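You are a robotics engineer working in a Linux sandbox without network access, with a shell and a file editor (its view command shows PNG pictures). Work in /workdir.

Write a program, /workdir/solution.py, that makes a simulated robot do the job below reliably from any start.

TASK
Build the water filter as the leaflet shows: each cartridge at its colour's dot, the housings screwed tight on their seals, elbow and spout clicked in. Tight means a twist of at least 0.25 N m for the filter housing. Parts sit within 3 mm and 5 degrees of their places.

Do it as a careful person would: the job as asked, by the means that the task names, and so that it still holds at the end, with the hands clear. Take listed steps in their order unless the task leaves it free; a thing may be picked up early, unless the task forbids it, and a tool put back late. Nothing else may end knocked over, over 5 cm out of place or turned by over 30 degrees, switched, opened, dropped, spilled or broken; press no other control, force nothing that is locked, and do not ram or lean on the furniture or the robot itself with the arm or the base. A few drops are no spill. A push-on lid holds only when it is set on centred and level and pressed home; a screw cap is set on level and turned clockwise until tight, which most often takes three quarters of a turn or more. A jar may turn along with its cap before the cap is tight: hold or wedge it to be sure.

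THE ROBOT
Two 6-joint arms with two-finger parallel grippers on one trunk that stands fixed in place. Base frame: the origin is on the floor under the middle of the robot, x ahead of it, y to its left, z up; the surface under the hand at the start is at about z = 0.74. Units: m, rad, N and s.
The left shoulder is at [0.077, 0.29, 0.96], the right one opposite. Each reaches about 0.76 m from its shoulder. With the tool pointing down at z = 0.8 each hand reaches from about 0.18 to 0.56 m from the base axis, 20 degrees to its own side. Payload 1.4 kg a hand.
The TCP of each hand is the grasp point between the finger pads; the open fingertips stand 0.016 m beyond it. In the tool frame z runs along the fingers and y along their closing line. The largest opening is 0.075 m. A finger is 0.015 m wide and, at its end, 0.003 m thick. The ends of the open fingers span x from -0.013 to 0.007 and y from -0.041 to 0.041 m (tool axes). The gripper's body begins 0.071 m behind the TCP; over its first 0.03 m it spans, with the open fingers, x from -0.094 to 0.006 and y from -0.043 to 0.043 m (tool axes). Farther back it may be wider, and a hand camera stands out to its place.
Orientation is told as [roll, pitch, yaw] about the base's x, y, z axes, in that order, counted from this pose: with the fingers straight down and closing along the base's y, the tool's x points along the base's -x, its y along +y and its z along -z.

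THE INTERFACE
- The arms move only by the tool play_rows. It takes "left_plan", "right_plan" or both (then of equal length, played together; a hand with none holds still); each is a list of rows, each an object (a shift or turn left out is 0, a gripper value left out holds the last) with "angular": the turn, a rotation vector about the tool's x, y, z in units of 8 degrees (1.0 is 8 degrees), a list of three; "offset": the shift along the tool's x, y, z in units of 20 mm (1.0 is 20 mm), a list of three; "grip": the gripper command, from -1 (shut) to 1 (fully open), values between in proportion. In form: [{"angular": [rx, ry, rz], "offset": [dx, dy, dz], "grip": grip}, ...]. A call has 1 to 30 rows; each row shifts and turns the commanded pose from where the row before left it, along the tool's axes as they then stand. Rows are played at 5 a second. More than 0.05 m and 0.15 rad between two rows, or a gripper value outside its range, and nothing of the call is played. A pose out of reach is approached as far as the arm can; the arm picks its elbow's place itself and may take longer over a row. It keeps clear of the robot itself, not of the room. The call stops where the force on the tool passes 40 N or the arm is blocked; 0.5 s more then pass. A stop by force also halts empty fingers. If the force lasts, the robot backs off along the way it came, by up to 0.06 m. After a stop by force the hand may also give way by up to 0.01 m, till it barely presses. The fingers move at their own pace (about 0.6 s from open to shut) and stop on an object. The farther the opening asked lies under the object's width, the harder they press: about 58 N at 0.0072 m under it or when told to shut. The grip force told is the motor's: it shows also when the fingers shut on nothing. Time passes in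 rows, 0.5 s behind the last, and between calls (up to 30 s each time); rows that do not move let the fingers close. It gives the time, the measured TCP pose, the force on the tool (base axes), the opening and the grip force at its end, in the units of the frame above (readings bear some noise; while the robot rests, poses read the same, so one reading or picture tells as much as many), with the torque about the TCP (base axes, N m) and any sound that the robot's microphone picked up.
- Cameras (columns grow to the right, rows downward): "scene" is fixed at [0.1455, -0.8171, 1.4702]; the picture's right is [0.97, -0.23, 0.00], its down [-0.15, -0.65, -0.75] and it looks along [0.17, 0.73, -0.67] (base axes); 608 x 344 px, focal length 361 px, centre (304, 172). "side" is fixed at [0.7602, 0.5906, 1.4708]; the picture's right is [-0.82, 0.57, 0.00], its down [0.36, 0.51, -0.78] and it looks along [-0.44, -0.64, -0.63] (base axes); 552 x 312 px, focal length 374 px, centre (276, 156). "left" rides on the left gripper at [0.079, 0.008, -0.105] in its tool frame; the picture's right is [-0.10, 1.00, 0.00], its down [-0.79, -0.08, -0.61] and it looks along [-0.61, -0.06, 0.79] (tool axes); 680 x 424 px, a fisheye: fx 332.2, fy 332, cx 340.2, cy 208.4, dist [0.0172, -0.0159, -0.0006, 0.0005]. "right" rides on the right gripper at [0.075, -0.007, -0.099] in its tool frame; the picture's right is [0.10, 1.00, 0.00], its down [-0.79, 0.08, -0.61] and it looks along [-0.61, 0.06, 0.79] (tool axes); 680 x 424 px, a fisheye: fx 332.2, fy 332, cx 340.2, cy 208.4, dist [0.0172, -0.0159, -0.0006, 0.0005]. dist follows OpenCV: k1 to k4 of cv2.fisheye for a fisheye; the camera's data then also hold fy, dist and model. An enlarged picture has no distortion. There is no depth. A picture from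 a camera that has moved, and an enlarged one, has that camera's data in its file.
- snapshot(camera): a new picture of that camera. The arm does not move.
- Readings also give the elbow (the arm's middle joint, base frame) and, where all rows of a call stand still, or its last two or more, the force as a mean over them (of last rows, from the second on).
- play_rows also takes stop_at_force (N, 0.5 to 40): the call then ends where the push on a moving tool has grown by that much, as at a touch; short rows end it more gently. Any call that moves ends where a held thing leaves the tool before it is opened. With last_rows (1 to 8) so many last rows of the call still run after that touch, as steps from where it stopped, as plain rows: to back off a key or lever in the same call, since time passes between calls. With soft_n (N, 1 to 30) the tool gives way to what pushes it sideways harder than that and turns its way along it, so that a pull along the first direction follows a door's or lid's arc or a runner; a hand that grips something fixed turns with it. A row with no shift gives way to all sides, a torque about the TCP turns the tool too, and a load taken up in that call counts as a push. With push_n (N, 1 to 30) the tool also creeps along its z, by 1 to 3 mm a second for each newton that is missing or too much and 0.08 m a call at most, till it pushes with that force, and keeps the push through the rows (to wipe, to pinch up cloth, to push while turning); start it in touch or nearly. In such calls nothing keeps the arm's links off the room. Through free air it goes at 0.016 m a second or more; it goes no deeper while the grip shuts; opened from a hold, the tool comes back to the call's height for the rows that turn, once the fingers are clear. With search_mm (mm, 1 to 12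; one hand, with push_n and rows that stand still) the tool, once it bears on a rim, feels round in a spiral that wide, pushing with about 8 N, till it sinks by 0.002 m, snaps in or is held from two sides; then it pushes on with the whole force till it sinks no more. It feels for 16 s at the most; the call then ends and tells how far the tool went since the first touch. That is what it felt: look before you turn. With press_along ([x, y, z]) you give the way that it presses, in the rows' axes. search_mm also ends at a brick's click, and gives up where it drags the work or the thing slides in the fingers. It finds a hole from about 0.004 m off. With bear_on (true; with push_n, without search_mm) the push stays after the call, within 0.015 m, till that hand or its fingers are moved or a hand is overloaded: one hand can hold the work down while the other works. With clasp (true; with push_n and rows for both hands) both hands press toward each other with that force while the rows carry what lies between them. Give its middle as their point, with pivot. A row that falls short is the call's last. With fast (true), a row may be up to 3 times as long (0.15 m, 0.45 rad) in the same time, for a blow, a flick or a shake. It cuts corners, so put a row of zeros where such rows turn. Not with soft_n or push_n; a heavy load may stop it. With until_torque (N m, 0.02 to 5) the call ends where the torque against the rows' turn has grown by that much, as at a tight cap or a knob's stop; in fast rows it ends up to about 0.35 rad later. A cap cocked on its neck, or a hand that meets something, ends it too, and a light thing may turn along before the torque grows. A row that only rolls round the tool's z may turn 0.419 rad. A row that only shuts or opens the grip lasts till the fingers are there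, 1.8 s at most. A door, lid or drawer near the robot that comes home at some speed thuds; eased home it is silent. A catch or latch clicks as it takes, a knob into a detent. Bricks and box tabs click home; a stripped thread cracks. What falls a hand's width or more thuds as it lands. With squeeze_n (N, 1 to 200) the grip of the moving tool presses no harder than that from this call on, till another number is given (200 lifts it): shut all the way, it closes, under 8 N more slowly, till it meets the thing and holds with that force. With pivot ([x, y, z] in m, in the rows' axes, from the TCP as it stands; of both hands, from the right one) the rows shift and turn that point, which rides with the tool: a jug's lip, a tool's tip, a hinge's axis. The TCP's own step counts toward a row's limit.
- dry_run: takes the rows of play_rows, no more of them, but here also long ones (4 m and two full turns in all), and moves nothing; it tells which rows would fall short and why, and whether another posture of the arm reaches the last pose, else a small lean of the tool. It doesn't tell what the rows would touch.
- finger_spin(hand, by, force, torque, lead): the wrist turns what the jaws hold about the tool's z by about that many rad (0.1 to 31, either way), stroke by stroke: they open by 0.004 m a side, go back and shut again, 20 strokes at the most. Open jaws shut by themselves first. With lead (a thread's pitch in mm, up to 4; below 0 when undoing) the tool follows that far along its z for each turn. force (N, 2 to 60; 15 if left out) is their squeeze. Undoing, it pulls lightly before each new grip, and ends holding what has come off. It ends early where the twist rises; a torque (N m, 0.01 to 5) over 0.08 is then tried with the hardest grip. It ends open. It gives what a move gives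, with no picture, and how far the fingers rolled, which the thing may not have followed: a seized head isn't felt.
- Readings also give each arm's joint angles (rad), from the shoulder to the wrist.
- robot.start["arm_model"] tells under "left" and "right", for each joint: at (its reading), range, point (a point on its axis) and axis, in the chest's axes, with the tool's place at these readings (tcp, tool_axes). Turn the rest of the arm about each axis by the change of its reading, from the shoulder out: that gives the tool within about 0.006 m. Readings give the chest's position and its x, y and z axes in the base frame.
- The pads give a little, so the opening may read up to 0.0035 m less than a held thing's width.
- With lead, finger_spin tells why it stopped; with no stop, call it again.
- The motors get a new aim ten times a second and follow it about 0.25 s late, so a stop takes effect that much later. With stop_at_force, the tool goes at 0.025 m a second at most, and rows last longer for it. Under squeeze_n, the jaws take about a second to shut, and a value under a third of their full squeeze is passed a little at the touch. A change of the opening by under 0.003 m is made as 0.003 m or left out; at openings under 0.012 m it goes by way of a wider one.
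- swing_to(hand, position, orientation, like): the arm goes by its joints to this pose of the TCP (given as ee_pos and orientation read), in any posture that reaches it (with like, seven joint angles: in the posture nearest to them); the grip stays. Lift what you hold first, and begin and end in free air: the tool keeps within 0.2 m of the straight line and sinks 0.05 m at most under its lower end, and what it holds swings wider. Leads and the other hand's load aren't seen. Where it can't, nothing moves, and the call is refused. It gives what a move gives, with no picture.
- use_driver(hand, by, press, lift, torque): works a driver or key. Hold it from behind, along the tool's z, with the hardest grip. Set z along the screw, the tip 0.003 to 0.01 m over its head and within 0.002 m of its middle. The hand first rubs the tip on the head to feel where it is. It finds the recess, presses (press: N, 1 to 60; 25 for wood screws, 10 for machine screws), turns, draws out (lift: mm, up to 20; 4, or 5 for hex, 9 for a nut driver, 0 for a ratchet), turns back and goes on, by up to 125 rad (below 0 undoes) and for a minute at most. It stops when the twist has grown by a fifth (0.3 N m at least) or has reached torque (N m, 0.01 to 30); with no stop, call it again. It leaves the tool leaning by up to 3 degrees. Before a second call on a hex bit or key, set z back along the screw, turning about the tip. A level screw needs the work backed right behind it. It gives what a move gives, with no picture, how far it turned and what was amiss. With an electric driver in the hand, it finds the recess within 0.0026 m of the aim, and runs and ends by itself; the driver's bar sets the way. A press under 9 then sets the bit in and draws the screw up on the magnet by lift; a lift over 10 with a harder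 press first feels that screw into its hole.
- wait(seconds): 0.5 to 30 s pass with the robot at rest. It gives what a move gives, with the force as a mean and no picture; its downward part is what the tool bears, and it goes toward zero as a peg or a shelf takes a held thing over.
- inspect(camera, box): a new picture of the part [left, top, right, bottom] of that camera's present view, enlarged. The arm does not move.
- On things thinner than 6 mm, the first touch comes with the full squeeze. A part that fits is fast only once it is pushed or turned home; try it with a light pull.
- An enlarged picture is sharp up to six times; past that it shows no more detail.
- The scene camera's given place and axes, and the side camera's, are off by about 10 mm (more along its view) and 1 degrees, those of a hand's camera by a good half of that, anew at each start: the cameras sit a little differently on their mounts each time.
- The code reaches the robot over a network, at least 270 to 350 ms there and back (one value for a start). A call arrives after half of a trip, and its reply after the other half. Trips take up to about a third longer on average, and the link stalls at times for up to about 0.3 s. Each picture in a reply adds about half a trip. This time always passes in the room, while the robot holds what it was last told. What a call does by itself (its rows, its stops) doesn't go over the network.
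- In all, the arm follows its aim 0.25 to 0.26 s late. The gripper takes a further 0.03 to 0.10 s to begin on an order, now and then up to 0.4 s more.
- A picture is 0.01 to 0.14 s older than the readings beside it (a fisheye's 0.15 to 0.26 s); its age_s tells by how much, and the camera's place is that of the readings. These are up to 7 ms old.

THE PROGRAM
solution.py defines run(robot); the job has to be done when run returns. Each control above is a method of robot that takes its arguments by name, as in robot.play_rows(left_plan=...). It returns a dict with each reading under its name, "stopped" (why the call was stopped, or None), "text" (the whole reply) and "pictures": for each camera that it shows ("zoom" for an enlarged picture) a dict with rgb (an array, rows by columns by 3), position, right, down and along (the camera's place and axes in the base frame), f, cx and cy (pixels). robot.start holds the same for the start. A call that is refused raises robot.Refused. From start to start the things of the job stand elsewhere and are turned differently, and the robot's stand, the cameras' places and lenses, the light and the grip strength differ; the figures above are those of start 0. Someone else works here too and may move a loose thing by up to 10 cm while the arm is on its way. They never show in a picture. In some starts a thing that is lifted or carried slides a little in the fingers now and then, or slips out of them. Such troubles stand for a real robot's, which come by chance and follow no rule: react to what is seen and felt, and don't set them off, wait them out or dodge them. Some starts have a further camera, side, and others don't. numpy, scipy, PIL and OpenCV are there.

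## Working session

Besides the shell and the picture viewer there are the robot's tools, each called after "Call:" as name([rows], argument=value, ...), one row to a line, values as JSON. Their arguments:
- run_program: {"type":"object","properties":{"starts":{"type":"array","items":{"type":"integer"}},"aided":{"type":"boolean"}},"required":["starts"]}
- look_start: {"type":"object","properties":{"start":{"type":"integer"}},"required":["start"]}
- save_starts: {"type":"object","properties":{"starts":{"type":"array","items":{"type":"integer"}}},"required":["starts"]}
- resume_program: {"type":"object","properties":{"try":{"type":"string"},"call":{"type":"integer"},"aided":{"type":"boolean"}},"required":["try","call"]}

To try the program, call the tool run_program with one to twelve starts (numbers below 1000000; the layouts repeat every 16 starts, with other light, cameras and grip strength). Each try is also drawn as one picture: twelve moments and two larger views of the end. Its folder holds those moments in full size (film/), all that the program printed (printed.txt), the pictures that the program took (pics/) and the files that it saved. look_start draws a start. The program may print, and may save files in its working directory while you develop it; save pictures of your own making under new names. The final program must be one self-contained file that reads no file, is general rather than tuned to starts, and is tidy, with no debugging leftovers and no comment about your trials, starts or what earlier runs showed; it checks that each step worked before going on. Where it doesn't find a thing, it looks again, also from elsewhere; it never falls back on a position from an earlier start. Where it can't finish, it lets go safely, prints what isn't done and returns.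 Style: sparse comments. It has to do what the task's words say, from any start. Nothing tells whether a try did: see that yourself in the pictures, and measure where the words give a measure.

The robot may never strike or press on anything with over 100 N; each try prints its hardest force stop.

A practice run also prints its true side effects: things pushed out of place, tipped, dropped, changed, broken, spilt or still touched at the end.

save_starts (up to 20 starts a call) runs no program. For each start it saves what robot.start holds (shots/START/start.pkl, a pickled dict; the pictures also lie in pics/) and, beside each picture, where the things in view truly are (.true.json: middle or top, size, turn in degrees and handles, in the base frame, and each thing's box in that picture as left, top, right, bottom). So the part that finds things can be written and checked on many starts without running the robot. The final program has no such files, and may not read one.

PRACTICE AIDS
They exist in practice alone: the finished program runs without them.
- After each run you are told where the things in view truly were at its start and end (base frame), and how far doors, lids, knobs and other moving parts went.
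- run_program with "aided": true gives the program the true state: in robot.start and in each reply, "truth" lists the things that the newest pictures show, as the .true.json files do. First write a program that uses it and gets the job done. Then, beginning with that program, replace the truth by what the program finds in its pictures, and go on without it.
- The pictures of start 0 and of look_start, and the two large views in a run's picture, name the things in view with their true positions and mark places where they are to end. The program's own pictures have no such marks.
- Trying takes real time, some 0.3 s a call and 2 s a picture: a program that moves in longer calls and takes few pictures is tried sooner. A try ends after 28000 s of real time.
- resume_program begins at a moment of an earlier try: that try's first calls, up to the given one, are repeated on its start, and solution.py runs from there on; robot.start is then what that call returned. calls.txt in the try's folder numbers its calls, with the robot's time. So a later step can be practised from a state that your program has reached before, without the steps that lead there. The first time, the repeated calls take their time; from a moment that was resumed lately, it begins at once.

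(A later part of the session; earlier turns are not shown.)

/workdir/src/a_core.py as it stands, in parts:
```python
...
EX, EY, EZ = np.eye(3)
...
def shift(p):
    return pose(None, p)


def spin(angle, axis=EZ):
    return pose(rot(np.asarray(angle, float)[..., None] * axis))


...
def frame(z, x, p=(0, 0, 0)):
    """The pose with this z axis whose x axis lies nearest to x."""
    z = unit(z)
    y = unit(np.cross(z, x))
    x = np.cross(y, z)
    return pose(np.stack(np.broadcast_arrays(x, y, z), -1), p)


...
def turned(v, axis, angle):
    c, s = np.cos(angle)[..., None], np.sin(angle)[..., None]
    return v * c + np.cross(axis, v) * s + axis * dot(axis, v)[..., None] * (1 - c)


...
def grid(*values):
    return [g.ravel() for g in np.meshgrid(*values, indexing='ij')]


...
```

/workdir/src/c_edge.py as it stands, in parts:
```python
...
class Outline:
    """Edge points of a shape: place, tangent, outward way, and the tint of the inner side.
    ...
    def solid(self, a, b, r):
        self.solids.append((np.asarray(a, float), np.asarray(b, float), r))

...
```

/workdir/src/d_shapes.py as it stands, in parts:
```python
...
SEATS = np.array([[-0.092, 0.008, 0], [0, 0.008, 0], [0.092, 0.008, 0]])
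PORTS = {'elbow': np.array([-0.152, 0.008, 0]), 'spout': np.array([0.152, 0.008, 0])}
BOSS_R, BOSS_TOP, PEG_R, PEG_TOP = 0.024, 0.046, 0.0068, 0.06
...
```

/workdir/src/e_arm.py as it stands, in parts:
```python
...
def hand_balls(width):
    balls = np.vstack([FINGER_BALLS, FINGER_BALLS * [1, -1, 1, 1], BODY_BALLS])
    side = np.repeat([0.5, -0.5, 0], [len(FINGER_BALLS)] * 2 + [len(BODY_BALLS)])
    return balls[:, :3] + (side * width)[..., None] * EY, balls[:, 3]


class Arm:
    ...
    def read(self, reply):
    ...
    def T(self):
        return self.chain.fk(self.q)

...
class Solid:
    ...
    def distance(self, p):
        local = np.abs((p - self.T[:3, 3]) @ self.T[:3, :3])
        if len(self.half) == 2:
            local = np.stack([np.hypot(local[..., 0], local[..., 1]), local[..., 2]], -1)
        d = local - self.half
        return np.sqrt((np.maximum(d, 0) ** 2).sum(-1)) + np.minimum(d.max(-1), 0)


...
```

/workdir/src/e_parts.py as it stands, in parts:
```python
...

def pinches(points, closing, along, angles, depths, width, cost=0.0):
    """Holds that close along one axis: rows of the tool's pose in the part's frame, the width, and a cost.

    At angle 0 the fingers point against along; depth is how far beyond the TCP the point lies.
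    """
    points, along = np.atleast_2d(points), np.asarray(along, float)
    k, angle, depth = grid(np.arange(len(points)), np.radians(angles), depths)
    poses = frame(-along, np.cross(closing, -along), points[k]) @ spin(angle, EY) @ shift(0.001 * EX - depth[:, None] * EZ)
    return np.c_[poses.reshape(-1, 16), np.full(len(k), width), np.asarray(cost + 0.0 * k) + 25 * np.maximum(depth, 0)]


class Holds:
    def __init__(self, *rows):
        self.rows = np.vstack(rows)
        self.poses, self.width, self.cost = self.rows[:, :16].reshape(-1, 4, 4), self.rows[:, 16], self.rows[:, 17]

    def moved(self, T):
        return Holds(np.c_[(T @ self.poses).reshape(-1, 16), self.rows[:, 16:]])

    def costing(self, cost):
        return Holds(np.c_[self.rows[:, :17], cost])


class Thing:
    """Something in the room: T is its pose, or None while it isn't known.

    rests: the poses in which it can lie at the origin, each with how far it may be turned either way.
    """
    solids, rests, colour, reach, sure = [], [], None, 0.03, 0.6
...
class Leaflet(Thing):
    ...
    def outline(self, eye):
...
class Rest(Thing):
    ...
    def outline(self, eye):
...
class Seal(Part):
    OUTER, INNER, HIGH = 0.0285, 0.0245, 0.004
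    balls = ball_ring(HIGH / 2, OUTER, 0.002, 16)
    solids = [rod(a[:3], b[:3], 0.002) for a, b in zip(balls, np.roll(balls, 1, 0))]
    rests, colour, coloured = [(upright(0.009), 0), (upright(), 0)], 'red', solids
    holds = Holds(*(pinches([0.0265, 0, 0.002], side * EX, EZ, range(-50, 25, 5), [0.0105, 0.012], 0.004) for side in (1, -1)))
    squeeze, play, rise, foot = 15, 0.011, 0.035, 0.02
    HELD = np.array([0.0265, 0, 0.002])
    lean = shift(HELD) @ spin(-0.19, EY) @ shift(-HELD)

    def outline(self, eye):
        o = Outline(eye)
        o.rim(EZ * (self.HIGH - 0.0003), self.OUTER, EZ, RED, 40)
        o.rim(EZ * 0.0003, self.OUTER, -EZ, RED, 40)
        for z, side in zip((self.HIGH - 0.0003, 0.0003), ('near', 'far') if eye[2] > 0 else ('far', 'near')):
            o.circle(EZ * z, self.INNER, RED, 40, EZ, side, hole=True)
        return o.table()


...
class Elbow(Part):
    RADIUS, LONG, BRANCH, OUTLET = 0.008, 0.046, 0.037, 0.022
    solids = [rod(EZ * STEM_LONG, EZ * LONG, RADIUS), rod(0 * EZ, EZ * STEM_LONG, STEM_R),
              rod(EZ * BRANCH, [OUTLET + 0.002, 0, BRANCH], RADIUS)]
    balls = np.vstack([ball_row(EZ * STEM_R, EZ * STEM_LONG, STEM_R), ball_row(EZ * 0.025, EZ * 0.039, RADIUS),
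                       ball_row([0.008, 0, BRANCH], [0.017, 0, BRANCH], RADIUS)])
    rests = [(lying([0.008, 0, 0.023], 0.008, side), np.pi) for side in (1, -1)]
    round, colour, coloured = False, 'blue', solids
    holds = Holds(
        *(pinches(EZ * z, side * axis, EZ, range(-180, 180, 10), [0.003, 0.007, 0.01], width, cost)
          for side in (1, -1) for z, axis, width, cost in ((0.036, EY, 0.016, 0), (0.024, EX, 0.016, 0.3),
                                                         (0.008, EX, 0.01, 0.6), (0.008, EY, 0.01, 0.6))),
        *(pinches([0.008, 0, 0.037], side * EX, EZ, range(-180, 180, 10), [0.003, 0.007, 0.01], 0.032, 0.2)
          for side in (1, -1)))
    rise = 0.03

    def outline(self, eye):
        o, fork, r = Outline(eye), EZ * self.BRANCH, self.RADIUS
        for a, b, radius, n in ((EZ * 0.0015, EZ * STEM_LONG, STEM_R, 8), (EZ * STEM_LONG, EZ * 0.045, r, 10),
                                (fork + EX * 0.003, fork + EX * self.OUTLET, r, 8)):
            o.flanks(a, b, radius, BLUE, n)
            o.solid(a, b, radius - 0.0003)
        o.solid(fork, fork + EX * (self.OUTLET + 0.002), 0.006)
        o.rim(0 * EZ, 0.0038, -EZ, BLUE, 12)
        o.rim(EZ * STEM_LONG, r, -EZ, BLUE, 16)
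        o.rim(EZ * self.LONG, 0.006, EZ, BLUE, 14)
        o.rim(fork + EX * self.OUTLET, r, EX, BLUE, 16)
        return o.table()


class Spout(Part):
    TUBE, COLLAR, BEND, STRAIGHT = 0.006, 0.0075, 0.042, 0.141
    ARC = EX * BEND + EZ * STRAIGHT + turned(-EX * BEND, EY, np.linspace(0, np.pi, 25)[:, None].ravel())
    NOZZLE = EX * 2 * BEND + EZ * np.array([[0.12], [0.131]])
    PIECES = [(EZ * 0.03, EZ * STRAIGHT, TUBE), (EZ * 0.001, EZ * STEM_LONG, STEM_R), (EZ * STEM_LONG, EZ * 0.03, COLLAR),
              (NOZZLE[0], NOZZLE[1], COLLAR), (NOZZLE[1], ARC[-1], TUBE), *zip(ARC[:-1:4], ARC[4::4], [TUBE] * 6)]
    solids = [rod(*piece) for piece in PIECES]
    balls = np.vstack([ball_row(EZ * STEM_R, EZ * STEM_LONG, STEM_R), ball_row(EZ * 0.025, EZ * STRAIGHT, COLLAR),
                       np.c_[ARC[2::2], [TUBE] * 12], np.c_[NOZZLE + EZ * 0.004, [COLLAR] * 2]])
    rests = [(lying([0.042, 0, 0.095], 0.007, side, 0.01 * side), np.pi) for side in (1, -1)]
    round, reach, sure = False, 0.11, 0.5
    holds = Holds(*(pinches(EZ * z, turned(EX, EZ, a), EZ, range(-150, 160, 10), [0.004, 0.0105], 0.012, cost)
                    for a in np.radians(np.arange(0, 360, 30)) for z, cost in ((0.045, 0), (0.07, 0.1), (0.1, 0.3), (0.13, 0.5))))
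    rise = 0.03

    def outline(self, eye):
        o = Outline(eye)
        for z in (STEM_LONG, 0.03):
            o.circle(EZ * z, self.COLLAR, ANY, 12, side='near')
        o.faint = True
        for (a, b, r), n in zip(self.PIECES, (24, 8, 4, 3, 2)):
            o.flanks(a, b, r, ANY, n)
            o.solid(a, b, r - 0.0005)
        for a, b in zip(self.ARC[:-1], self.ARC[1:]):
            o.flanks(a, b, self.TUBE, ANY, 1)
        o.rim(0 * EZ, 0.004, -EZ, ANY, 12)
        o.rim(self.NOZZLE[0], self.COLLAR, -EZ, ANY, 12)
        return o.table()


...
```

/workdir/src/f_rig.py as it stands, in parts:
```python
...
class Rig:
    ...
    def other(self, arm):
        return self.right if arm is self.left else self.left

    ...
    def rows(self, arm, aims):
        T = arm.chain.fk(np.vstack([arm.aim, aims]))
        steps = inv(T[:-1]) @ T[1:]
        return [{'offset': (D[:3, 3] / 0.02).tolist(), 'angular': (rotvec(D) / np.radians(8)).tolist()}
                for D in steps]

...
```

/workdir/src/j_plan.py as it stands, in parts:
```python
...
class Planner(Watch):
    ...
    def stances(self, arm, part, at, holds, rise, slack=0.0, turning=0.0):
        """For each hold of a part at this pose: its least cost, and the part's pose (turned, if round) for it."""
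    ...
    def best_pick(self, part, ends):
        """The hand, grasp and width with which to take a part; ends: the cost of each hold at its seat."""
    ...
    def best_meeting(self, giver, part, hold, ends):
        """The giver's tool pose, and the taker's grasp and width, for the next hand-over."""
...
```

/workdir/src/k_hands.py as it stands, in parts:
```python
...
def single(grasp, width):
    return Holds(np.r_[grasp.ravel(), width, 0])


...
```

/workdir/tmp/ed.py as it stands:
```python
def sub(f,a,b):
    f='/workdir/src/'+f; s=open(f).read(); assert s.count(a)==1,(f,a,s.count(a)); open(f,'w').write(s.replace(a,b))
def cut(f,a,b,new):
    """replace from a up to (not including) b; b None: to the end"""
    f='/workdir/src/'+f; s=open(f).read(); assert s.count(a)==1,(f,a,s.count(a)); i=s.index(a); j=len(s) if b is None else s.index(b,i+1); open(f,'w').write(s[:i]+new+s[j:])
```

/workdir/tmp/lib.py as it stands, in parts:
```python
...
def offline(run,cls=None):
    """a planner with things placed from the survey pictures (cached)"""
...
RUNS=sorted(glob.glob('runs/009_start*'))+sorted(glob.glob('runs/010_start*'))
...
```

```bash
cd /workdir; cat src/b_cam.py src/c_edge.py src/d_shapes.py
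```

```text
# ---------------------------------------------------------------- pictures

class View:
    """A picture with its lens; T is the camera's pose as read."""

    def __init__(self, pic):
        self.rgb = np.asarray(pic['rgb'])
        self.h, self.w = self.rgb.shape[:2]
        self.f = np.array([pic['f'], pic.get('fy', pic['f'])], float)
        self.c = np.array([pic['cx'], pic['cy']], float) - 0.5
        self.k = np.array(pic['dist'], float) if pic.get('model') == 'fisheye' else None
        R = np.array([pic['right'], pic['down'], pic['along']], float).T
        self.T = pose(Rotation.from_matrix(R).as_matrix(), pic['position'])
        self.zoom = max(1.0, self.f[0] / 332) if self.k is None else 1.0
        self.soft = cv2.GaussianBlur(self.rgb.astype(np.float32), (0, 0), 0.7)
        self.blocked = np.full((self.h, self.w), 9.0, np.float32)
        self.cache = {}

    def slopes(self, blur):
        if blur not in self.cache:
            img = cv2.GaussianBlur(self.soft, (0, 0), blur)
            gx, gy = (cv2.Sobel(img, cv2.CV_32F, a, 1 - a, scale=blur / 4) for a in (1, 0))
            self.cache[blur] = gx, gy, img.mean(2)
        return self.cache[blur]

    def edges(self):
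        """The strength of sharp edges round each pixel, as a tensor of their directions."""
        if 'edges' not in self.cache:
            gx, gy = (cv2.Sobel(self.soft, cv2.CV_32F, a, 1 - a, scale=0.25) for a in (1, 0))
            tensor = np.dstack([(gx * gx).mean(2), (gx * gy).mean(2), (gy * gy).mean(2)])
            size = tensor[..., 0] + tensor[..., 2] + 1e-6
            sharp = np.sqrt(size) - cv2.erode(np.sqrt(size), np.ones((5, 5), np.uint8))
            worth = ramp(sharp / (0.7 + self.grain() + 0.01 * self.soft.mean(2)), 0.6, 2.5)
            self.cache['edges'] = cv2.GaussianBlur(tensor * (worth / size)[..., None], (0, 0), 1.5)
        return self.cache['edges']

    def grain(self):
        if 'grain' not in self.cache:
            step = self.soft[::5, 2:] - self.soft[::5, :-2]
            self.cache['grain'] = float(np.sqrt(np.median((step * step).mean(-1))))
        return self.cache['grain']

    def clear(self, uv, depth):
        """Whether points lie in the picture and nothing known stands before them."""
        u, v = np.round(uv[..., 0]).astype(int), np.round(uv[..., 1]).astype(int)
        ok = (u > 2) & (v > 2) & (u < self.w - 3) & (v < self.h - 3)
        if self.k is not None:
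            ok &= np.linalg.norm(uv - self.c, axis=-1) < 1.06 * self.f[0]
        return ok & (depth < self.blocked[np.clip(v, 0, self.h - 1), np.clip(u, 0, self.w - 1)])

    def bend(self, th):
        t = th * th
        return th * (1 + t * (self.k[0] + t * (self.k[1] + t * (self.k[2] + t * self.k[3]))))

    def pixel(self, p):
        """Pixels of points in the camera's frame."""
        if self.k is None:
            return self.c + self.f * p[..., :2] / np.maximum(p[..., 2:], 1e-4)
        r = np.hypot(p[..., 0], p[..., 1]) + 1e-12
        th = np.arctan2(r, p[..., 2])
        d = np.where(th < 1.4, self.bend(np.minimum(th, 1.4)), 3.0)
        return self.c + self.f * p[..., :2] * (d / r)[..., None]

    def ray(self, uv):
        m = (np.asarray(uv, float) - self.c) / self.f
        if self.k is None:
            return unit(np.concatenate([m, np.ones_like(m[..., :1])], -1))
        d = np.linalg.norm(m, axis=-1, keepdims=True) + 1e-12
        th = d.copy()
        for _ in range(6):
            th = th + (d - self.bend(th))
        return np.concatenate([m / d * np.sin(th), np.cos(th)], -1)

    def project(self, p):
        return self.pixel(apply(inv(self.T), p))

    def on_plane(self, uv, z):
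        d = self.ray(uv) @ self.T[:3, :3].T
        return self.T[:3, 3] + d * (z - self.T[2, 3]) / np.minimum(d[..., 2:], -1e-3)


# ---------------------------------------------------------------- outlines

ANY = np.zeros(3)
LIGHT = np.ones(3) / 3
DARK = -LIGHT
RED = np.array([0.8, -1.3, 0.5])
GREEN = np.array([-0.6, 1.0, -0.4])
BLUE = np.array([-0.7, -0.3, 1.0])
WOOD = np.array([-0.4, 1.4, -1.0])


class Outline:
    """Edge points of a shape: place, tangent, outward way, and the tint of the inner side.

    Faint edges (of chrome or clear plastic) are known by being the outermost sharp ones.
    """

    def __init__(self, eye):
        self.eye, self.parts, self.solids, self.faint = np.asarray(eye, float), [], [], False

    def add(self, p, tangent, out, tint, keep=True):
        p = np.atleast_2d(p)
        cols = [np.broadcast_to(a, p.shape) for a in (p, tangent, out, tint)]
        keep = np.broadcast_to(keep, len(p))[:, None]
        self.parts.append(np.hstack(cols + [keep, np.full((len(p), 1), self.faint)]))

    def circle(self, c, r, tint, n=24, axis=EZ, side=None, hole=False):
        """side: 'near' or 'far' keeps the half that does or doesn't face the eye."""
        u = unit(np.cross(axis, EY if abs(axis[1]) < 0.9 else EX))
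        a = (np.arange(n)[:, None] + 0.5) * 2 * np.pi / n
        out = np.cos(a) * u + np.sin(a) * np.cross(axis, u)
        p = np.asarray(c) + r * out
        facing = np.sum(unit(self.eye - p) * out, 1)
        keep = {None: True, 'near': facing > 0, 'far': facing <= 0}[side]
        tangent = np.cross(axis, out)
        self.add(p, tangent, -out if hole else out, tint, keep)
        return p, out, facing

    def flanks(self, a, b, r, tint, n=6):
        a, b = np.asarray(a, float), np.asarray(b, float)
        axis = unit(b - a)
        e = self.eye - a
        e = e - axis * (axis @ e)
        c = min(r / (norm(e) + 1e-9), 1.0)
        t = (np.arange(n)[:, None] + 0.5) / n
        for s in (1, -1):
            out = c * unit(e) + s * np.sqrt(1 - c * c) * np.cross(axis, unit(e))
            self.add(a + t * (b - a) + r * out, axis, out, tint, c < 1)

    def rim(self, c, r, axis, tint, n=24, inner=None):
        """The end of a cylinder, axis outward: its outline, and with inner the edge before its face."""
        axis = np.asarray(axis, float)
        seen = (self.eye - c) @ axis > 0
        p, out, facing = self.circle(c, r, tint, n, axis, 'far' if seen else 'near')
        if not seen:
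            self.parts[-1][:, 6:9] = unit(out + axis)
        if inner is not None:
            self.add(p, np.cross(axis, out), out, inner, seen & (facing > 0))

    def lathe(self, foot, profile, tint, n, creases=()):
        """A convex upright body from its rings (radius, height), upward; creases: rings that show before its faces."""
        rings = np.vstack([profile, [0, profile[-1][1]]])
        faces = np.vstack([[0, -1], np.diff(rings, axis=0)[:, ::-1] * [1, -1]])
        for k, (r, z) in enumerate(profile):
            p, out, _ = self.circle(foot + EZ * z, r, tint, n)
            below, above = (unit(a * out + b * EZ) for a, b in faces[k:k + 2])
            sees_below, sees_above = dot(below, self.eye - p) > 0, dot(above, self.eye - p) > 0
            self.parts[-1][:, 6:9], self.parts[-1][:, 12] = unit(below + above), sees_below != sees_above
            if k in creases:
                self.add(p, np.cross(EZ, out), out, ANY, sees_below & sees_above)

    def solid(self, a, b, r):
        self.solids.append((np.asarray(a, float), np.asarray(b, float), r))

    def table(self):
        rows = np.vstack(self.parts)
        for a, b, r in self.solids:
            rows[hidden(rows[:, :3], self.eye, a, b, r), 12] = 0
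        return rows


def hidden(p, eye, a, b, r):
    """Whether the cylinder from a to b lies between the points and the eye."""
    length = norm(b - a)
    axis = (b - a) / length
    o, d = p - a, eye - p
    oz, dz = o @ axis, d @ axis
    o, d = o - oz[:, None] * axis, d - dz[:, None] * axis
    A, B, C = (d * d).sum(1) + 1e-12, (o * d).sum(1), (o * o).sum(1) - r * r
    root = np.sqrt(np.maximum(B * B - A * C, 0))
    dz = np.where(abs(dz) < 1e-9, 1e-9, dz)
    z0, z1 = -oz / dz, (length - oz) / dz
    lo = np.maximum(np.maximum((-B - root) / A, np.minimum(z0, z1)), 0)
    hi = np.minimum(np.minimum((-B + root) / A, np.maximum(z0, z1)), 1)
    return hi - lo > 0.004


def sample(img, uv):
    uv = np.asarray(uv, np.float32)
    flat = uv.reshape(-1, 2)
    pad = -len(flat) % 1024
    grid = np.vstack([flat, np.zeros((pad, 2), np.float32)]).reshape(-1, 1024, 2)
    got = cv2.remap(img, grid[..., 0], grid[..., 1], cv2.INTER_LINEAR, borderMode=cv2.BORDER_REPLICATE)
    return got.reshape(-1, *img.shape[2:])[:len(flat)].reshape(uv.shape[:-1] + img.shape[2:])


def place_outline(view, X, rows):
    """Pixels and outward normals of an outline whose shape stands at X in the camera's frame."""
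    p = apply(X, rows[:, :3])
    uv = view.pixel(p)
    t = unit(view.pixel(p + 1e-4 * rows[:, 3:6] @ X[:3, :3].T) - uv)
    n = np.stack([t[:, 1], -t[:, 0]], 1)
    out = view.pixel(p + 1e-4 * rows[:, 6:9] @ X[:3, :3].T) - uv
    n *= np.where((n * out).sum(1) < 0, -1, 1)[:, None]
    ok = (rows[:, 12] > 0) & (p[:, 2] > 0.02) & view.clear(uv, np.linalg.norm(p, axis=1))
    return uv, n, ok


def contrast(step, level, tint):
    """Strength of a colour step (inner minus outer), in the sense that the tint asks for."""
    plain = np.abs(tint).sum(-1) == 0
    return np.where(plain, np.sqrt((step * step).mean(-1)), (step * tint).sum(-1)) / (level + 25)


def edge_peaks(view, uv, n, rows, reach):
    """Edges along each point's normal, in half pixels: their exact shifts, and their worth from 0 to 1."""
    half = int(2 * reach) + 15
    s = np.arange(-half, half + 1) / 2
    t = np.stack([-n[:, 1], n[:, 0]], 1)
    line = uv[:, None] + s[None, :, None] * n[:, None]
    along = (-1.5, 0, 1.5) if view.zoom < 2 else (-3, -1.5, 0, 1.5, 3)
    prof = sum(sample(view.soft, line + k * t[:, None]) for k in along) / len(along)
    step, s = prof[:, :-4] - prof[:, 4:], s[2:-2]
    level = (prof[:, :-4] + prof[:, 4:]).mean(-1) / 2
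    g = contrast(step, level, rows[:, None, 9:12])
    raw, worth = g * (level + 25), 0.8 * ramp(g, 0.015, 0.07) + 0.2 * ramp(g, 0.07, 0.25)
    faint = rows[:, 13] > 0
    if faint.any():
        sharp = raw[faint] - minimum_filter1d(raw[faint], 15, axis=1)
        beyond = np.roll(maximum_filter1d(sharp, 9, axis=1), -9, axis=1)
        noise = 0.5 + 0.6 * view.grain()
        worth[faint] = ramp(sharp / noise, 0.8, 2.5) * (1 - 0.7 * ramp(beyond / (noise + 0.15 * sharp), 1, 2))
    a, b, c = raw[:, 11:-13], raw[:, 12:-12], raw[:, 13:-11]
    fine = np.clip(0.5 * (a - c) / np.minimum(a - 2 * b + c, -1e-6), -0.5, 0.5)
    return s[12:-12] + 0.5 * fine, worth[:, 12:-12] * (b >= a) * (b >= c)


def best_edges(shifts, worth, expected, reach):
    i = (worth * np.exp(-0.7 * ((shifts - expected) / reach) ** 2)).argmax(1)
    return shifts[np.arange(len(i)), i], worth[np.arange(len(i)), i]


def best_motion(worth, J, reach, rng):
    """The parameter step, in prior deviations, under which most points come to lie on edges."""
    _, size, ways = np.linalg.svd(J / np.sqrt(len(J)), full_matrices=False)
    ways, size = ways[size > 0.15], size[size > 0.15]
    moves, index = (2 * J @ ways.T).astype(np.float32), np.arange(len(J))
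    width = worth.shape[1]
    mean, root = np.zeros(len(ways)), np.diag(np.minimum(1, 0.5 * reach / size))
    for blur in np.geomspace(max(reach / 6, 1), 0.7, 6):
        near = np.exp(-0.5 * (np.arange(-int(5 * blur), int(5 * blur) + 1) / (2 * blur)) ** 2)
        padded = np.pad(worth, ((0, 0), (len(near) // 2,) * 2)).astype(np.float32)
        table = np.max([padded[:, k:k + width] * w for k, w in enumerate(near)], 0)
        table[:, [0, -1]] = 0
        u = mean + rng.normal(size=(700, len(ways))) @ root.T
        at = np.clip(u.astype(np.float32) @ moves.T + width / 2, 0, width - 1).astype(int)
        best = u[np.argsort(0.004 * dot(u, u) - table[index, at].mean(1))[:25]]
        mean = best[:12].mean(0)
        root = np.linalg.cholesky(np.atleast_2d(np.cov(best.T)) + np.diag(np.minimum(0.4 * blur / size, 0.3) ** 2))
    return best[:3].mean(0) @ ways


def edge_scores(view, uv, n, tint, blur):
    """How well each outline point lies on an edge, from 0 to 1."""
    gx, gy, level = view.slopes(blur)
    step = -(sample(gx, uv) * n[..., :1] + sample(gy, uv) * n[..., 1:])
    return np.clip(contrast(step, sample(level, uv), tint), -0.05, 0.15) / 0.15


class Fit:
    """Parameters x that lay outlines on pictures.

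    terms: (view, outline for an eye, the shape's pose in the camera's frame for x);
    spread: the prior deviation of each parameter from zero.
    """

    def __init__(self, terms, spread, x=None):
        self.terms, self.spread = terms, np.asarray(spread, float)
        self.x = np.zeros(len(self.spread)) if x is None else np.array(x, float)
        self.info = np.zeros((len(self.x),) * 2)
        self.share, self.count = 0.0, 0

    def outlines(self):
        for view, shape, place in self.terms:
            X = place(self.x)
            rows = shape(inv(X)[:3, 3])
            uv, n, ok = place_outline(view, X, rows)
            yield view, place, rows[ok], uv[ok], n[ok]

    def misses(self, view, place, p, uv, n):
        """How far points lie beyond their marks, and how that changes with the parameters."""
        h = np.minimum(self.spread, 0.01) * 0.01
        X = np.array([place(self.x + d) for d in np.vstack([0 * h, np.diag(h)])])
        r = dot(view.pixel(apply(X, p)) - uv, n)
        return r[0], (r[1:] - r[0]).T / h

    def solve(self, marks, scale):
        r, J = (np.concatenate(each) for each in zip(*(self.misses(*mark[:-1]) for mark in marks)))
        weight = np.concatenate([mark[-1] for mark in marks])
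        dx = np.zeros_like(self.x)
        for s in scale * np.array([2.0, 1.5, 1.0, 1.0, 1.0, 1.0]):
            w = weight / (1 + ((r + J @ dx) / s) ** 2) ** 2 / 1.5 ** 2
            self.info = J.T @ (J * w[:, None])
            dx = -np.linalg.solve(self.info + np.diag(self.spread ** -2), J.T @ (w * r) + self.x / self.spread ** 2)
        self.x = self.x + dx
        return r + J @ dx, weight

    def coarse(self, reach, blur=2.0, together=False):
        """Shifts the outline over each picture to where it lies on the most edges."""
        s = np.arange(-reach, reach + 1e-6, blur)
        shifts = np.stack(grid(s, s), 1)
        seen = [item for item in self.outlines() if len(item[2]) >= 8]
        scores = [edge_scores(view, uv + view.zoom * shifts[:, None], n, rows[:, 9:12], blur * view.zoom).mean(1)
                  * (1 - 0.2 * dot(shifts, shifts) / reach ** 2) for view, _, rows, uv, n in seen]
        if together:
            scores = [np.mean(scores, 0)] * len(seen)
        if seen:
            self.solve([(view, place, rows[:, :3], uv + view.zoom * shifts[score.argmax()], n, np.ones(len(rows)))
                        for (view, place, rows, uv, n), score in zip(seen, scores)], 3.0)
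        return self

    def search(self, reach):
        """Tries many poses in each picture, up to about this many pixels off."""
        marks, rng = [], np.random.default_rng(0)
        for view, place, rows, uv, n in self.outlines():
            if len(rows) >= 8:
                shifts, worth = edge_peaks(view, uv, n, rows, reach * view.zoom)
                J = self.misses(view, place, rows[:, :3], uv, n)[1] * self.spread
                expected = J @ best_motion(worth, J, reach * view.zoom, rng)
                d, weight = best_edges(shifts, worth, expected[:, None], 1.5)
                marks.append((view, place, rows[:, :3], uv + d[:, None] * n, n, weight * (np.abs(d - expected) < 3)))
        if marks:
            self.solve(marks, 0.5 * reach)
            self.solve(marks, 2.0)
        return self

    def refine(self, reaches=(6, 4, 3, 2, 2)):
        for reach in reaches:
            marks = []
            for view, place, rows, uv, n in self.outlines():
                if len(rows) < 4:
                    continue
                far = reach * view.zoom ** 0.5
                d, weight = best_edges(*edge_peaks(view, uv, n, rows, far), 0, far)
                marks.append((view, place, rows[:, :3], uv + d[:, None] * n, n, weight))
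            if not marks:
                self.share, self.count = 0.0, 0
                return self
            r, weight = self.solve(marks, max(0.3 * reach, 0.7))
        self.count = len(r)
        self.share = float(np.mean(np.minimum(2 * weight, 1) * (np.abs(r) < 1.2)))
        return self


# ---------------------------------------------------------------- the parts

PLATE = np.array([0.175, 0.055, 0.03])
SEATS = np.array([[-0.092, 0.008, 0], [0, 0.008, 0], [0.092, 0.008, 0]])
PORTS = {'elbow': np.array([-0.152, 0.008, 0]), 'spout': np.array([0.152, 0.008, 0])}
BOSS_R, BOSS_TOP, PEG_R, PEG_TOP = 0.024, 0.046, 0.0068, 0.06
PORT_R, PORT_TOP, DOT_Y = 0.0109, 0.048, -0.038

# Finger: depth z, thickness, and how far it flares away from the camera.
FINGER = np.array([[0.0154, 0.0022, -0.005], [0.011, 0.0033, -0.0087], [0.003, 0.0047, -0.0173],
                   [-0.005, 0.0061, -0.024], [-0.013, 0.0077, -0.0302], [-0.027, 0.0136, -0.0412],
                   [-0.042, 0.0199, -0.06], [-0.056, 0.026, -0.097], [-0.071, 0.027, -0.097]])
FINGER_FRONT = 0.006


def finger_outline(eye, width):
    o = Outline(eye)
    z = np.linspace(0.0135, -0.04, 30)
    at = lambda z, col: np.interp(-z, -FINGER[:, 0], FINGER[:, col])
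    for s in (1, -1):
        front = np.stack([0 * z + FINGER_FRONT, s * (width / 2 + at(z, 1)), z], 1)
        far = np.stack([at(z, 2), s * (width / 2 + 0.035 * (0.016 - z)), z], 1)[:24]
        o.add(front, unit(np.gradient(front, axis=0)), s * EY, DARK)
        o.add(far, unit(np.gradient(far, axis=0)), -s * EY, DARK)
        o.add([[0.005, s * (width / 2 + t), FINGER[0, 0]] for t in np.linspace(0.0006, 0.0016, 4)], EY, EZ, DARK)
    return o.table()


def block(view, X, corners, grow=3):
    """Notes that the hull of these points hides what lies behind it."""
    p = apply(X, corners)
    if p[:, 2].min() < 0.005:
        return
    mask = np.zeros((view.h, view.w), np.uint8)
    hull = cv2.convexHull(np.clip(view.pixel(p), -3000, 3000).astype(np.int32))
    cv2.fillConvexPoly(mask, hull, 1)
    cv2.polylines(mask, [hull], True, 1, int(2 * grow * view.zoom) + 1)
    depth = np.linalg.norm(p, axis=1).mean() - 0.012
    view.blocked = np.where(mask > 0, np.minimum(view.blocked, depth), view.blocked)


def block_gripper(view, X, width):
    for s in (1, -1):
        for pair in zip(FINGER[:-1], FINGER[1:]):
            block(view, X, [[x, s * (width / 2 + y), z] for z, t, far in pair
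                            for x in (FINGER_FRONT, far) for y in (0, t)])
    for y in np.arange(-0.06, 0.06, 0.02):
        block(view, X, [[x, y + d, z] for x in (0.008, -0.09) for d in (0, 0.02) for z in (-0.056, -0.095)])


def block_balls(view, places, radii):
    corners = np.stack(grid(*[[-0.6, 0.6]] * 3), 1)
    for place, r in zip(places, radii):
        block(view, inv(view.T), place + r * np.vstack([corners, np.eye(3), -np.eye(3)]))


def plate_edges(o):
    half, bevel = PLATE * [1, 1, 0.5], 0.005
    middle = EZ * half[2]
    for a, n in ((0, 40), (1, 14)):
        b, axis = 1 - a, np.eye(3)[a]
        for sb in (1, -1):
            for sz in (1, -1):
                p = np.zeros((n, 3))
                p[:, a] = np.linspace(-1, 1, n) * (half[a] - 0.012)
                p[:, b], p[:, 2] = sb * (half[b] - bevel), sz * (half[2] - bevel)
                e = (o.eye - middle - p[0]) * (1 - axis)
                k = min(bevel / norm(e), 1.0)
                outs = [k * unit(e) + s * np.sqrt(1 - k * k) * np.cross(axis, unit(e)) for s in (1, -1)]
                out = max(outs, key=lambda v: min(v[b] * sb, v[2] * sz))
                o.add(p + middle + bevel * out, axis, out, LIGHT, min(out[b] * sb, out[2] * sz) >= 0)


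def base_outline(eye):
    o, top = Outline(eye), PLATE[2]
    plate_edges(o)
    for seat in SEATS:
        o.circle([seat[0], DOT_Y, top], 0.0089, DARK, 16)
        o.lathe(seat, [(BOSS_R, top), (BOSS_R, 0.0428), (0.0224, BOSS_TOP)], DARK, 36, [2])
        o.flanks(seat + EZ * top, seat + EZ * 0.043, BOSS_R - 0.0002, DARK, 3)
        o.solid(seat + EZ * top, seat + EZ * 0.045, 0.0215)
        o.lathe(seat, [(PEG_R, BOSS_TOP), (PEG_R, 0.058), (0.0051, PEG_TOP)], ANY, 10)
        o.flanks(seat + EZ * BOSS_TOP, seat + EZ * 0.058, PEG_R, ANY, 3)
        o.solid(seat + EZ * top, seat + EZ * 0.059, 0.0058)
    for name, tint in (('elbow', BLUE), ('spout', ANY)):
        port = PORTS[name]
        o.lathe(port, [(PORT_R, top), (PORT_R, PORT_TOP)], tint, 24)
        o.flanks(port + EZ * top, port + EZ * PORT_TOP, PORT_R, tint, 5)
        o.circle(port + EZ * PORT_TOP, 0.0066, ANY, 10)
        o.solid(port + EZ * top, port + EZ * (PORT_TOP - 0.001), PORT_R - 0.0007)
    return o.table()
```

```bash
cd /workdir; cat src/g_map.py; time python tmp/q1.py 0 16 ed
```

```text
# ---------------------------------------------------------------- finding things on the table

# Each colour: its tint against the table's, and the range in which that begins to count.
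COLOURS = {'red': (RED, 0.2, 0.6), 'blue': (BLUE, 0.2, 0.6), 'wood': (WOOD, 0.05, 0.3),
           'clear': (BLUE, -0.04, 0.12)}


class Chart:
    """Level maps of the work area, put together from several pictures."""
    STEP, LEVELS = 0.003, TABLE + np.array([0.002, 0.01, 0.028, 0.098, 0.114])
    X, Y = np.arange(0.09, 0.84, STEP), np.arange(-0.72, 0.72, STEP)

    def __init__(self, views):
        self.views, self.layers = views, {}
        for view in views:
            uv, weight = self.cells(view, TABLE)
            light = np.log(sample(view.soft, uv) + 8)[weight > 0.1]
            view.table = np.median(light, 0) if len(light) > 200 else np.log(np.median(view.soft, (0, 1)) + 8)

    def cells(self, view, z, every=6):
        x, y = self.X[::every], self.Y[::every]
        world = np.stack(np.broadcast_arrays(x[:, None], y, z), -1)
        p = apply(inv(view.T), world)
        depth = np.linalg.norm(p, axis=-1)
        uv = view.pixel(p)
        steep = (view.T[2, 3] - z) / depth
        return uv, view.clear(uv, depth) * np.minimum(1, 0.35 / depth) ** 2 * np.clip(2 * steep - 0.6, 0, 1)

    def level(self, z):
        """The pictures' mean at this height: the direction of edges (as a doubled angle), and each colour."""
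        if z not in self.layers:
            sums, total = np.zeros((len(self.X), len(self.Y), 2 + len(COLOURS)), np.float32), 0.15
            for view in self.views:
                uv, weight = self.cells(view, z, 1)
                shown, total = weight > 0, total + weight
                if shown.any():
                    a, b = (unit(np.gradient(uv, axis=k)[shown]) for k in (0, 1))
                    xx, xy, yy = sample(view.edges(), uv[shown]).T
                    form = lambda a, b: (xx * a[:, 0] * b[:, 0] + yy * a[:, 1] * b[:, 1]
                                         + xy * (a[:, 0] * b[:, 1] + a[:, 1] * b[:, 0]))
                    colour = np.log(sample(view.soft, uv[shown]) + 8) - view.table
                    maps = [form(a, a) - form(b, b), 2 * form(a, b)]
                    maps += [ramp(colour @ tint, low, high) for tint, low, high in COLOURS.values()]
                    sums[shown] += (np.array(maps) * weight[shown]).T
            self.layers[z] = dict(zip(['cos', 'sin', *COLOURS], cv2.split(sums / total[..., None].astype(np.float32))))
        return self.layers[z]

    def match(self, thing, T):
        """For each cell: how well the maps agree with the thing standing there as T has it at the origin."""
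        rows = thing.outline(apply(inv(T), [0, 0, 3.0]))
        p, t = apply(T, rows[:, :3]), rows[:, 3:6] @ T[:3, :3].T
        z = min(self.LEVELS, key=lambda level: abs(level - np.median(p[rows[:, 12] > 0, 2])))
        keep = (rows[:, 12] > 0) & (np.abs(p[:, 2] - z) < 0.022)
        n = int(thing.reach / self.STEP) + 8
        at, angle = tuple(np.round(p[keep, :2].T / self.STEP).astype(int) + n), 2 * np.arctan2(t[keep, 1], t[keep, 0])
        fit = lambda name, kernel: cv2.filter2D(self.level(z)[name], -1, kernel.astype(np.float32),
                                                borderType=cv2.BORDER_CONSTANT)
        cos, sin = np.zeros((2, 2 * n + 1, 2 * n + 1))
        np.add.at(cos, at, -np.cos(angle) / len(angle))
        np.add.at(sin, at, -np.sin(angle) / len(angle))
        score = fit('cos', cos) + fit('sin', sin)
        if not thing.colour:
            return score
        s = np.arange(-n, n + 1) * self.STEP
        cells = np.stack(np.broadcast_arrays(s[:, None], s, apply(T, thing.middle)[2]), -1)
        d = np.min([solid.moved(T).distance(cells) for solid in thing.coloured], 0)
        core, ring, side = d < 0.001, (d > 0.004) & (d < 0.018), cells[..., :2] @ unit(T[:2, 0])
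        around = np.maximum(*[fit(thing.colour, half / half.sum()) for half in (ring & (side > 0), ring & (side < 0))])
        return np.sqrt(np.maximum(fit(thing.colour, core / core.sum()) - around, 0) * np.maximum(score + 0.25, 0))

    def guesses(self, thing, free=None):
        """The likeliest poses of a thing, best first; the cells that are free may change on the way."""
        poses, best, index = [], [], []
        for rest, turn in thing.rests:
            poses.append(spin(np.linspace(-turn, turn, int(2 * turn * thing.reach / 0.006) + 1)) @ rest)
            scores = np.array([self.match(thing, T) for T in poses[-1]])
            best.append(scores.max(0))
            index.append(scores.argmax(0))
        best = np.array(best)
        while True:
            if free is not None:
                best *= free
            k, i, j = np.unravel_index(best.argmax(), best.shape)
            yield float(best[k, i, j]), shift([self.X[i], self.Y[j], 0]) @ poses[k][index[k][i, j]]
            best[k, np.hypot(self.X[:, None] - self.X[i], self.Y - self.Y[j]) < min(0.7 * thing.reach + 0.01, 0.06)] = 0


def shown_points(view, T, outline):
    X = inv(view.T) @ T
    return place_outline(view, X, outline(inv(X)[:3, 3]))[2].sum() * min(1, 0.3 / norm(X[:3, 3]))


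def find_base(views):
    """The base's pose as one of the pictures has it, or None."""
    best = 0.5, None
    guesses = islice(Chart(views).guesses(Base('base')), 4)
    for guess in [T @ spin(flip) for _, T in guesses for flip in (0, np.pi)]:
        for view in sorted(views, key=lambda v: -shown_points(v, guess, base_outline))[:3]:
            for yaw in (0, -0.08, 0.08):
                X, fit = sight_base(view, guess @ spin(yaw))
                if fit.count > 100 and fit.share > best[0]:
                    T = view.T @ X
                    best = fit.share, shift([*T[:2, 3], TABLE]) @ spin(np.arctan2(T[1, 0], T[0, 0]))
        if best[0] > 0.8:
            break
    return best[1]


def sight(thing, view, T, spread):
    """A fit of one picture that moves a lying thing along the table; the rest is the camera's error."""
    middle = shift(apply(T, thing.middle))
    before, after = inv(view.T) @ middle, inv(middle) @ T
    fit = Fit([(view, thing.outline, lambda x: before @ nudge(x) @ after)],
              [spread, spread, 0.0012, 0.006, 0.006, min(spread / thing.reach, 0.15)])
    reach = np.clip(2.5 * spread * 332 / norm(before[:3, 3]), 4, 16)
    return fit.search(reach).search(reach / 2).refine((2, 2))


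def locate(thing, views, T, spread=0.005, most=4):
    """How well the pictures show a thing that lies about at T, and where they have it."""
    shown = np.array([shown_points(view, T, thing.outline) for view in views])
    best = [views[k] for k in np.argsort(-shown)[:most] if shown[k] > max(0.4 * shown.max(), 8)]
    if not best:
        return 0.0, T
    for _ in range(3):
        fits = [sight(thing, view, T, spread) for view in best]
        x, share = np.array([fit.x for fit in fits]), np.array([fit.share for fit in fits])
        agree = np.ones(len(fits))
        for _ in range(3):
            weight = share ** 4 * agree + 1e-9
            mean = weight @ x / weight.sum()
            agree = 1 / (1 + (np.linalg.norm((x - mean) * [1, 1, 0, 0, 0, thing.reach], axis=1) / 0.006) ** 4)
        middle = shift(apply(T, thing.middle))
        T = middle @ flat_move(mean[[0, 1, 5]]) @ inv(middle) @ T
        if norm(mean * [1, 1, 0, 0, 0, thing.reach]) < 0.6 * spread:
            break
    return float(np.mean(share * agree)), T


def colour_at(views, points):
    """The middling colour of these points against the table's."""
    seen = [np.zeros((1, 3))]
    for view in views:
        p = apply(inv(view.T), points)
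        uv, depth = view.pixel(p), np.linalg.norm(p, axis=1)
        ok = view.clear(uv, depth) & (depth < 0.5)
        if ok.any():
            seen.append(np.log(sample(view.soft, uv[ok]) + 8) - view.table)
    return np.median(np.vstack(seen), 0)


def colour_names(colours):
    """Which of three colours is the green, the white and the black one."""
    green = int(np.argmax([c @ GREEN for c in colours]))
    white = max((k for k in range(3) if k != green), key=lambda k: colours[k].sum())
    return ['green' if k == green else 'white' if k == white else 'black' for k in range(3)]


def footprint(things, margin=0.0):
    """The cells of a chart that these things stand on."""
    cells = np.stack(np.broadcast_arrays(Chart.X[:, None], Chart.Y, TABLE + 0.004), -1)
    taken = np.zeros(cells.shape[:2], bool)
    for thing in things:
        for solid in thing.solids:
            solid = solid.moved(thing.T)
            cells[..., 2] = solid.T[2, 3]
            taken |= solid.distance(cells) < margin
    return taken


def behind(outline, T, things, grow=0.001):
    """The outline of a thing at T, less what these things hide."""
    rods = [solid.moved(inv(T) @ thing.T) for thing in things for solid in thing.solids if len(solid.half) == 2]

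    def shape(eye):
        rows = outline(eye)
        for solid in rods:
            a, b = apply(solid.T, [-EZ * solid.half[1], EZ * solid.half[1]])
            rows[hidden(rows[:, :3], eye, a, b, solid.half[0] + grow), 12] = 0
        return rows
    return shape
16 B 0.55 0.07  -94 | .R>.. H  | .R>LR1.8 0
17 B 0.46 0.02  129 | .R>.. H  | .R>LR H  0
18 B 0.49 -0.02  -90 --- | .R>L. H  | .R>LR H  1
19 B 0.47 0.01   59 | .R>.R H  | .R>LR H  1
20 B 0.48 0.05  -88 | .R>L. H  | .R>LR H  0
21 B 0.57 -0.04 -105 --- | .R>.. H  | .R>LR H  0
22 B 0.51 0.07  -82 | .R>L. H  | .R>LR H  0
23 B 0.42 -0.04  -88 | .R>L. H  | .R>LR H  0
24 B 0.53 0.05  -73 | .R>L. H  | .R>LR H  0
25 B 0.45 0.17   75 | .R>LR H  | LR>LR H  0
26 B 0.59 0.03  103 | .R>.. H  | .R>LR H  0
27 B 0.55 0.10   92 | .R>.R H  | .R>LR H  0
28 B 0.56 -0.09  121 | ..>.. H  | .R>LR H  0
29 B 0.48 -0.01 -107 | .R>L. H  | .R>LR H  1
30 B 0.47 -0.02  117 | .R>.R H  | .R>LR H  1
31 B 0.39 -0.09  -85 | .R>L. H  | .R>LR H  0
real	0m18.961s
user	0m18.130s
sys	0m0.427s
```

```bash
cd /workdir; cat > tmp/e1.py <<'EOF'
exec(open('/workdir/tmp/ed.py').read())
cut('e_parts.py',"""    holds = Holds(
        *(pinches(EZ * z, side * axis""","    rise = 0.03\n\n    def outline(self, eye):\n        o, fork",'''    AROUND, DEPTHS = range(-180, 180, 10), [0.003, 0.007, 0.01]
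    holds = Holds(
        pinches([[0, 0, 0.036], [0.008, 0, 0.037]], both(EY), EZ, AROUND, DEPTHS, 0.016),
        pinches([0.008, 0, 0.037], both(EX), EZ, AROUND, DEPTHS, 0.032, 0.1),
        pinches(EZ * 0.024, about(EZ, EX), EZ, AROUND, DEPTHS, 0.016, 0.3),
        pinches([0.016, 0, 0.037], about(EX, EY), EX, AROUND, DEPTHS, 0.016, 0.5),
        pinches(EZ * 0.008, about(EZ, EX), EZ, AROUND, DEPTHS, 0.01, 0.4),
        pinches(EZ * LONG / 2, both(EZ), EX, AROUND, DEPTHS, LONG, 0.3)).clear_of(solids)
    play = 0.012
''')
cut('e_parts.py','def pinches(','class Holds','''def both(axis):
    return [axis, -axis]


def about(axis, first):
    return turned(first, axis, np.radians(np.arange(0, 360, 30)))


def pinches(points, closings, along, angles, depths, width, cost=0.0):
    """Holds that close along these axes: rows of the tool's pose in the part's frame, the width, and a cost.

    At angle 0 the fingers point against along; depth is how far beyond the TCP the point lies.
    """
    points, closings, along = np.atleast_2d(points), np.atleast_2d(closings), np.asarray(along, float)
    i, k, angle, depth = grid(np.arange(len(closings)), np.arange(len(points)), np.radians(angles), depths)
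    poses = frame(-along, np.cross(closings[i], -along), points[k]) @ spin(angle, EY) @ shift(0.001 * EX - depth[:, None] * EZ)
    return np.c_[poses.reshape(-1, 16), np.full(len(k), width), cost + 25 * np.maximum(depth, 0)]


''')
sub('e_parts.py','''        return Holds(np.c_[self.rows[:, :17], cost])
''','''        return Holds(np.c_[self.rows[:, :17], cost])

    def clear_of(self, solids):
        """Those in which the shut fingers touch nothing else of the part."""
        places, radii = hand_balls(self.width[:, None] + 0.004)
        places = places @ np.swapaxes(self.poses[:, :3, :3], 1, 2) + self.poses[:, None, :3, 3]
        return Holds(self.rows[np.min([solid.distance(places) - radii for solid in solids], (0, 2)) > -0.0015])
''')
sub('e_parts.py','''Holds(*(pinches([0.0265, 0, 0.002], side * EX, EZ, range(-50, 25, 5), [0.0105, 0.012], 0.004) for side in (1, -1)))''','''Holds(pinches([0.0265, 0, 0.002], both(EX), EZ, range(-50, 25, 5), [0.0105, 0.012], 0.004))''')
cut('e_parts.py',"    holds = Holds(*(pinches(EZ * z, turned(EX, EZ, a)","    rise = 0.03\n\n    def outline(self, eye):\n        o = Outline(eye)\n        for z in (STEM",'''    holds = Holds(*(pinches(EZ * z, about(EZ, EX), EZ, range(-150, 160, 10), [0.004, 0.0105], 0.012, cost)
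                    for z, cost in ((0.045, 0), (0.07, 0.1), (0.1, 0.3), (0.13, 0.5)))).clear_of(solids)
''')
EOF
python tmp/e1.py; cat > tmp/q2.py <<'EOF'
exec(open('/workdir/tmp/lib.py').read())
print(len(Elbow.holds.rows),len(Spout.holds.rows))
def desc(g,w): return '[w%d p%s a%s c%s]'%(w*1e3,(g[:3,3]*1e3).round().astype(int),g[:3,2].round(1),g[:3,1].round(1))
np.set_printoptions(precision=1,formatter={'float':lambda x:'%.1f'%x,'int':lambda x:'%d'%x})
for r in RUNS[int(sys.argv[1]):int(sys.argv[2])]:
    c=offline(r); B=c.base.T; line=r[-2:]+' B %.2f %.2f %4d'%(*c.base.T[:2,3],np.degrees(np.arctan2(c.base.T[1,0],c.base.T[0,0])))
    for k in range(3):
        c.seals[k].T=B@shift(SEATS[k]+EZ*.03); c.cartridges[k].T=B@shift(SEATS[k]+EZ*BOSS_TOP); c.housings[k].T=B@shift(SEATS[k]+EZ*.034)
    for w,p,S in (('e',c.elbow,B@shift(PORTS['elbow']+EZ*.03)@spin(np.pi)),('d',c.spout,B@shift(PORTS['spout']+EZ*.03))):
        if w in sys.argv[3]:
            t=time.time()
            ends={a:c.stances(a,p,S,p.holds,p.rise)[0] for a in c.arms}
            s=line+' '+w+' ends '+' '.join('%s %d %.1f'%(a.name[0],np.isfinite(e).sum(),e.min()) for a,e in ends.items())
            try:
                arm,g,wd=c.best_pick(p,ends); s+=' pick '+arm.name[0]+desc(g,wd)
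                for _ in range(3):
                    cost=c.stances(arm,p,S,single(g,wd),p.rise,slack=0.003)[0][0]
                    if np.isfinite(cost): s+=' seat %.1f'%cost; break
                    tool,g,wd=c.best_meeting(arm,p,single(g,wd),ends); arm=c.other(arm); s+=' > '+desc(g,wd)
            except Trouble as e: s+=' '+str(e)
            print(s,round(time.time()-t),'s',flush=True)
        p.T=S
EOF
(python tmp/q2.py 0 8 e > tmp/o1.txt &  python tmp/q2.py 8 16 e > tmp/o2.txt; wait); cat tmp/o1.txt tmp/o2.txt
```

```text
2832 1987
16 B 0.55 0.07  -94 e ends l 49 0.5 r 0 inf pick r[w46 p[1 10 23] a[-0.0 -1.0 0.0] c[0.0 0.0 1.0]] > [w16 p[16 2 40] a[-0.2 -0.5 -0.9] c[0.0 0.9 -0.5]] seat 0.1 3 s
17 B 0.46 0.02  129 e ends l 0 inf r 27 0.4 pick r[w32 p[8 10 34] a[0.0 -1.0 0.2] c[1.0 0.0 0.0]] > [w16 p[10 0 35] a[-0.3 0.0 0.9] c[0.0 1.0 0.0]] > [w32 p[8 -9 41] a[0.0 0.9 -0.5] c[-1.0 0.0 0.0]] seat 0.1 6 s
18 B 0.49 -0.02  -90 e ends l 170 0.1 r 8 0.4 pick r[w46 p[1 10 23] a[-0.0 -1.0 0.0] c[0.0 0.0 1.0]] > [w16 p[9 0 40] a[-0.6 0.0 -0.8] c[0.0 1.0 0.0]] seat 0.1 3 s
19 B 0.47 0.01   59 e ends l 24 0.4 r 49 0.1 pick r[w46 p[-3 10 23] a[0.2 -1.0 0.0] c[0.0 0.0 -1.0]] > [w32 p[8 -9 41] a[0.0 0.9 -0.5] c[-1.0 0.0 0.0]] seat 0.1 1 s
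20 B 0.48 0.05  -88 e ends l 165 0.1 r 5 0.7 pick r[w32 p[8 9 33] a[0.0 -0.9 0.3] c[1.0 0.0 0.0]] > [w16 p[10 0 39] a[-0.5 0.0 -0.9] c[0.0 -1.0 0.0]] seat 0.0 2 s
21 B 0.57 -0.04 -105 e ends l 49 0.4 r 2 0.9 pick r[w46 p[3 10 23] a[-0.2 -1.0 0.0] c[0.0 0.0 1.0]] > [w16 p[17 3 43] a[-0.3 -0.5 -0.8] c[0.0 0.9 -0.5]] seat 0.0 3 s
22 B 0.51 0.07  -82 e ends l 168 0.1 r 5 0.7 pick r[w46 p[-4 9 23] a[0.5 -0.9 0.0] c[0.0 0.0 1.0]] > [w16 p[9 0 40] a[-0.6 0.0 -0.8] c[0.0 1.0 0.0]] seat 0.0 2 s
23 B 0.42 -0.04  -88 e ends l 167 0.1 r 12 0.4 pick r[w46 p[3 10 23] a[-0.2 -1.0 0.0] c[0.0 0.0 1.0]] > [w16 p[10 0 40] a[-0.8 0.0 -0.6] c[0.0 1.0 0.0]] seat 0.1 3 s
2832 1987
24 B 0.53 0.05  -73 e ends l 163 0.1 r 8 0.4 pick r[w32 p[8 9 33] a[0.0 -0.9 0.3] c[1.0 0.0 0.0]] > [w16 p[10 0 39] a[-0.5 0.0 -0.9] c[0.0 -1.0 0.0]] seat 0.0 2 s
25 B 0.45 0.17   75 e ends l 43 0.1 r 86 0.1 pick r[w32 p[8 9 33] a[0.0 -0.9 0.3] c[1.0 0.0 0.0]] > [w16 p[-1 0 46] a[0.0 0.0 -1.0] c[0.0 1.0 0.0]] seat 0.1 1 s
26 B 0.59 0.03  103 e ends l 2 1.0 r 47 0.4 pick r[w32 p[8 10 34] a[0.0 -1.0 0.2] c[1.0 0.0 0.0]] > [w16 p[12 -5 40] a[0.5 0.7 -0.4] c[0.0 0.5 0.9]] seat 0.3 1 s
27 B 0.55 0.10   92 e ends l 15 0.4 r 150 0.1 pick r[w46 p[4 9 23] a[-0.3 -0.9 0.0] c[0.0 0.0 1.0]] > [w32 p[8 -9 41] a[0.0 0.9 -0.5] c[-1.0 0.0 0.0]] seat 0.1 1 s
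28 B 0.56 -0.09  121 e ends l 0 inf r 21 0.4 no way was found to take the elbow 0 s
29 B 0.48 -0.01 -107 e ends l 102 0.2 r 5 0.7 pick r[w32 p[8 9 33] a[0.0 -0.9 0.3] c[1.0 0.0 0.0]] > [w16 p[10 0 39] a[-0.5 0.0 -0.9] c[0.0 -1.0 0.0]] seat 0.2 2 s
30 B 0.47 -0.02  117 e ends l 0 inf r 46 0.2 pick r[w32 p[8 10 39] a[0.0 -0.9 -0.3] c[1.0 0.0 0.0]] > [w10 p[3 0 9] a[-1.0 0.0 -0.0] c[0.0 1.0 0.0]] > [w16 p[-1 0 39] a[0.0 0.0 -1.0] c[0.0 1.0 0.0]] seat 0.1 8 s
31 B 0.39 -0.09  -85 e ends l 72 0.1 r 19 0.3 pick r[w32 p[8 9 33] a[0.0 -0.9 0.3] c[1.0 0.0 0.0]] > [w16 p[10 0 39] a[-0.5 0.0 -0.9] c[0.0 -1.0 0.0]] seat 0.0 3 s
```

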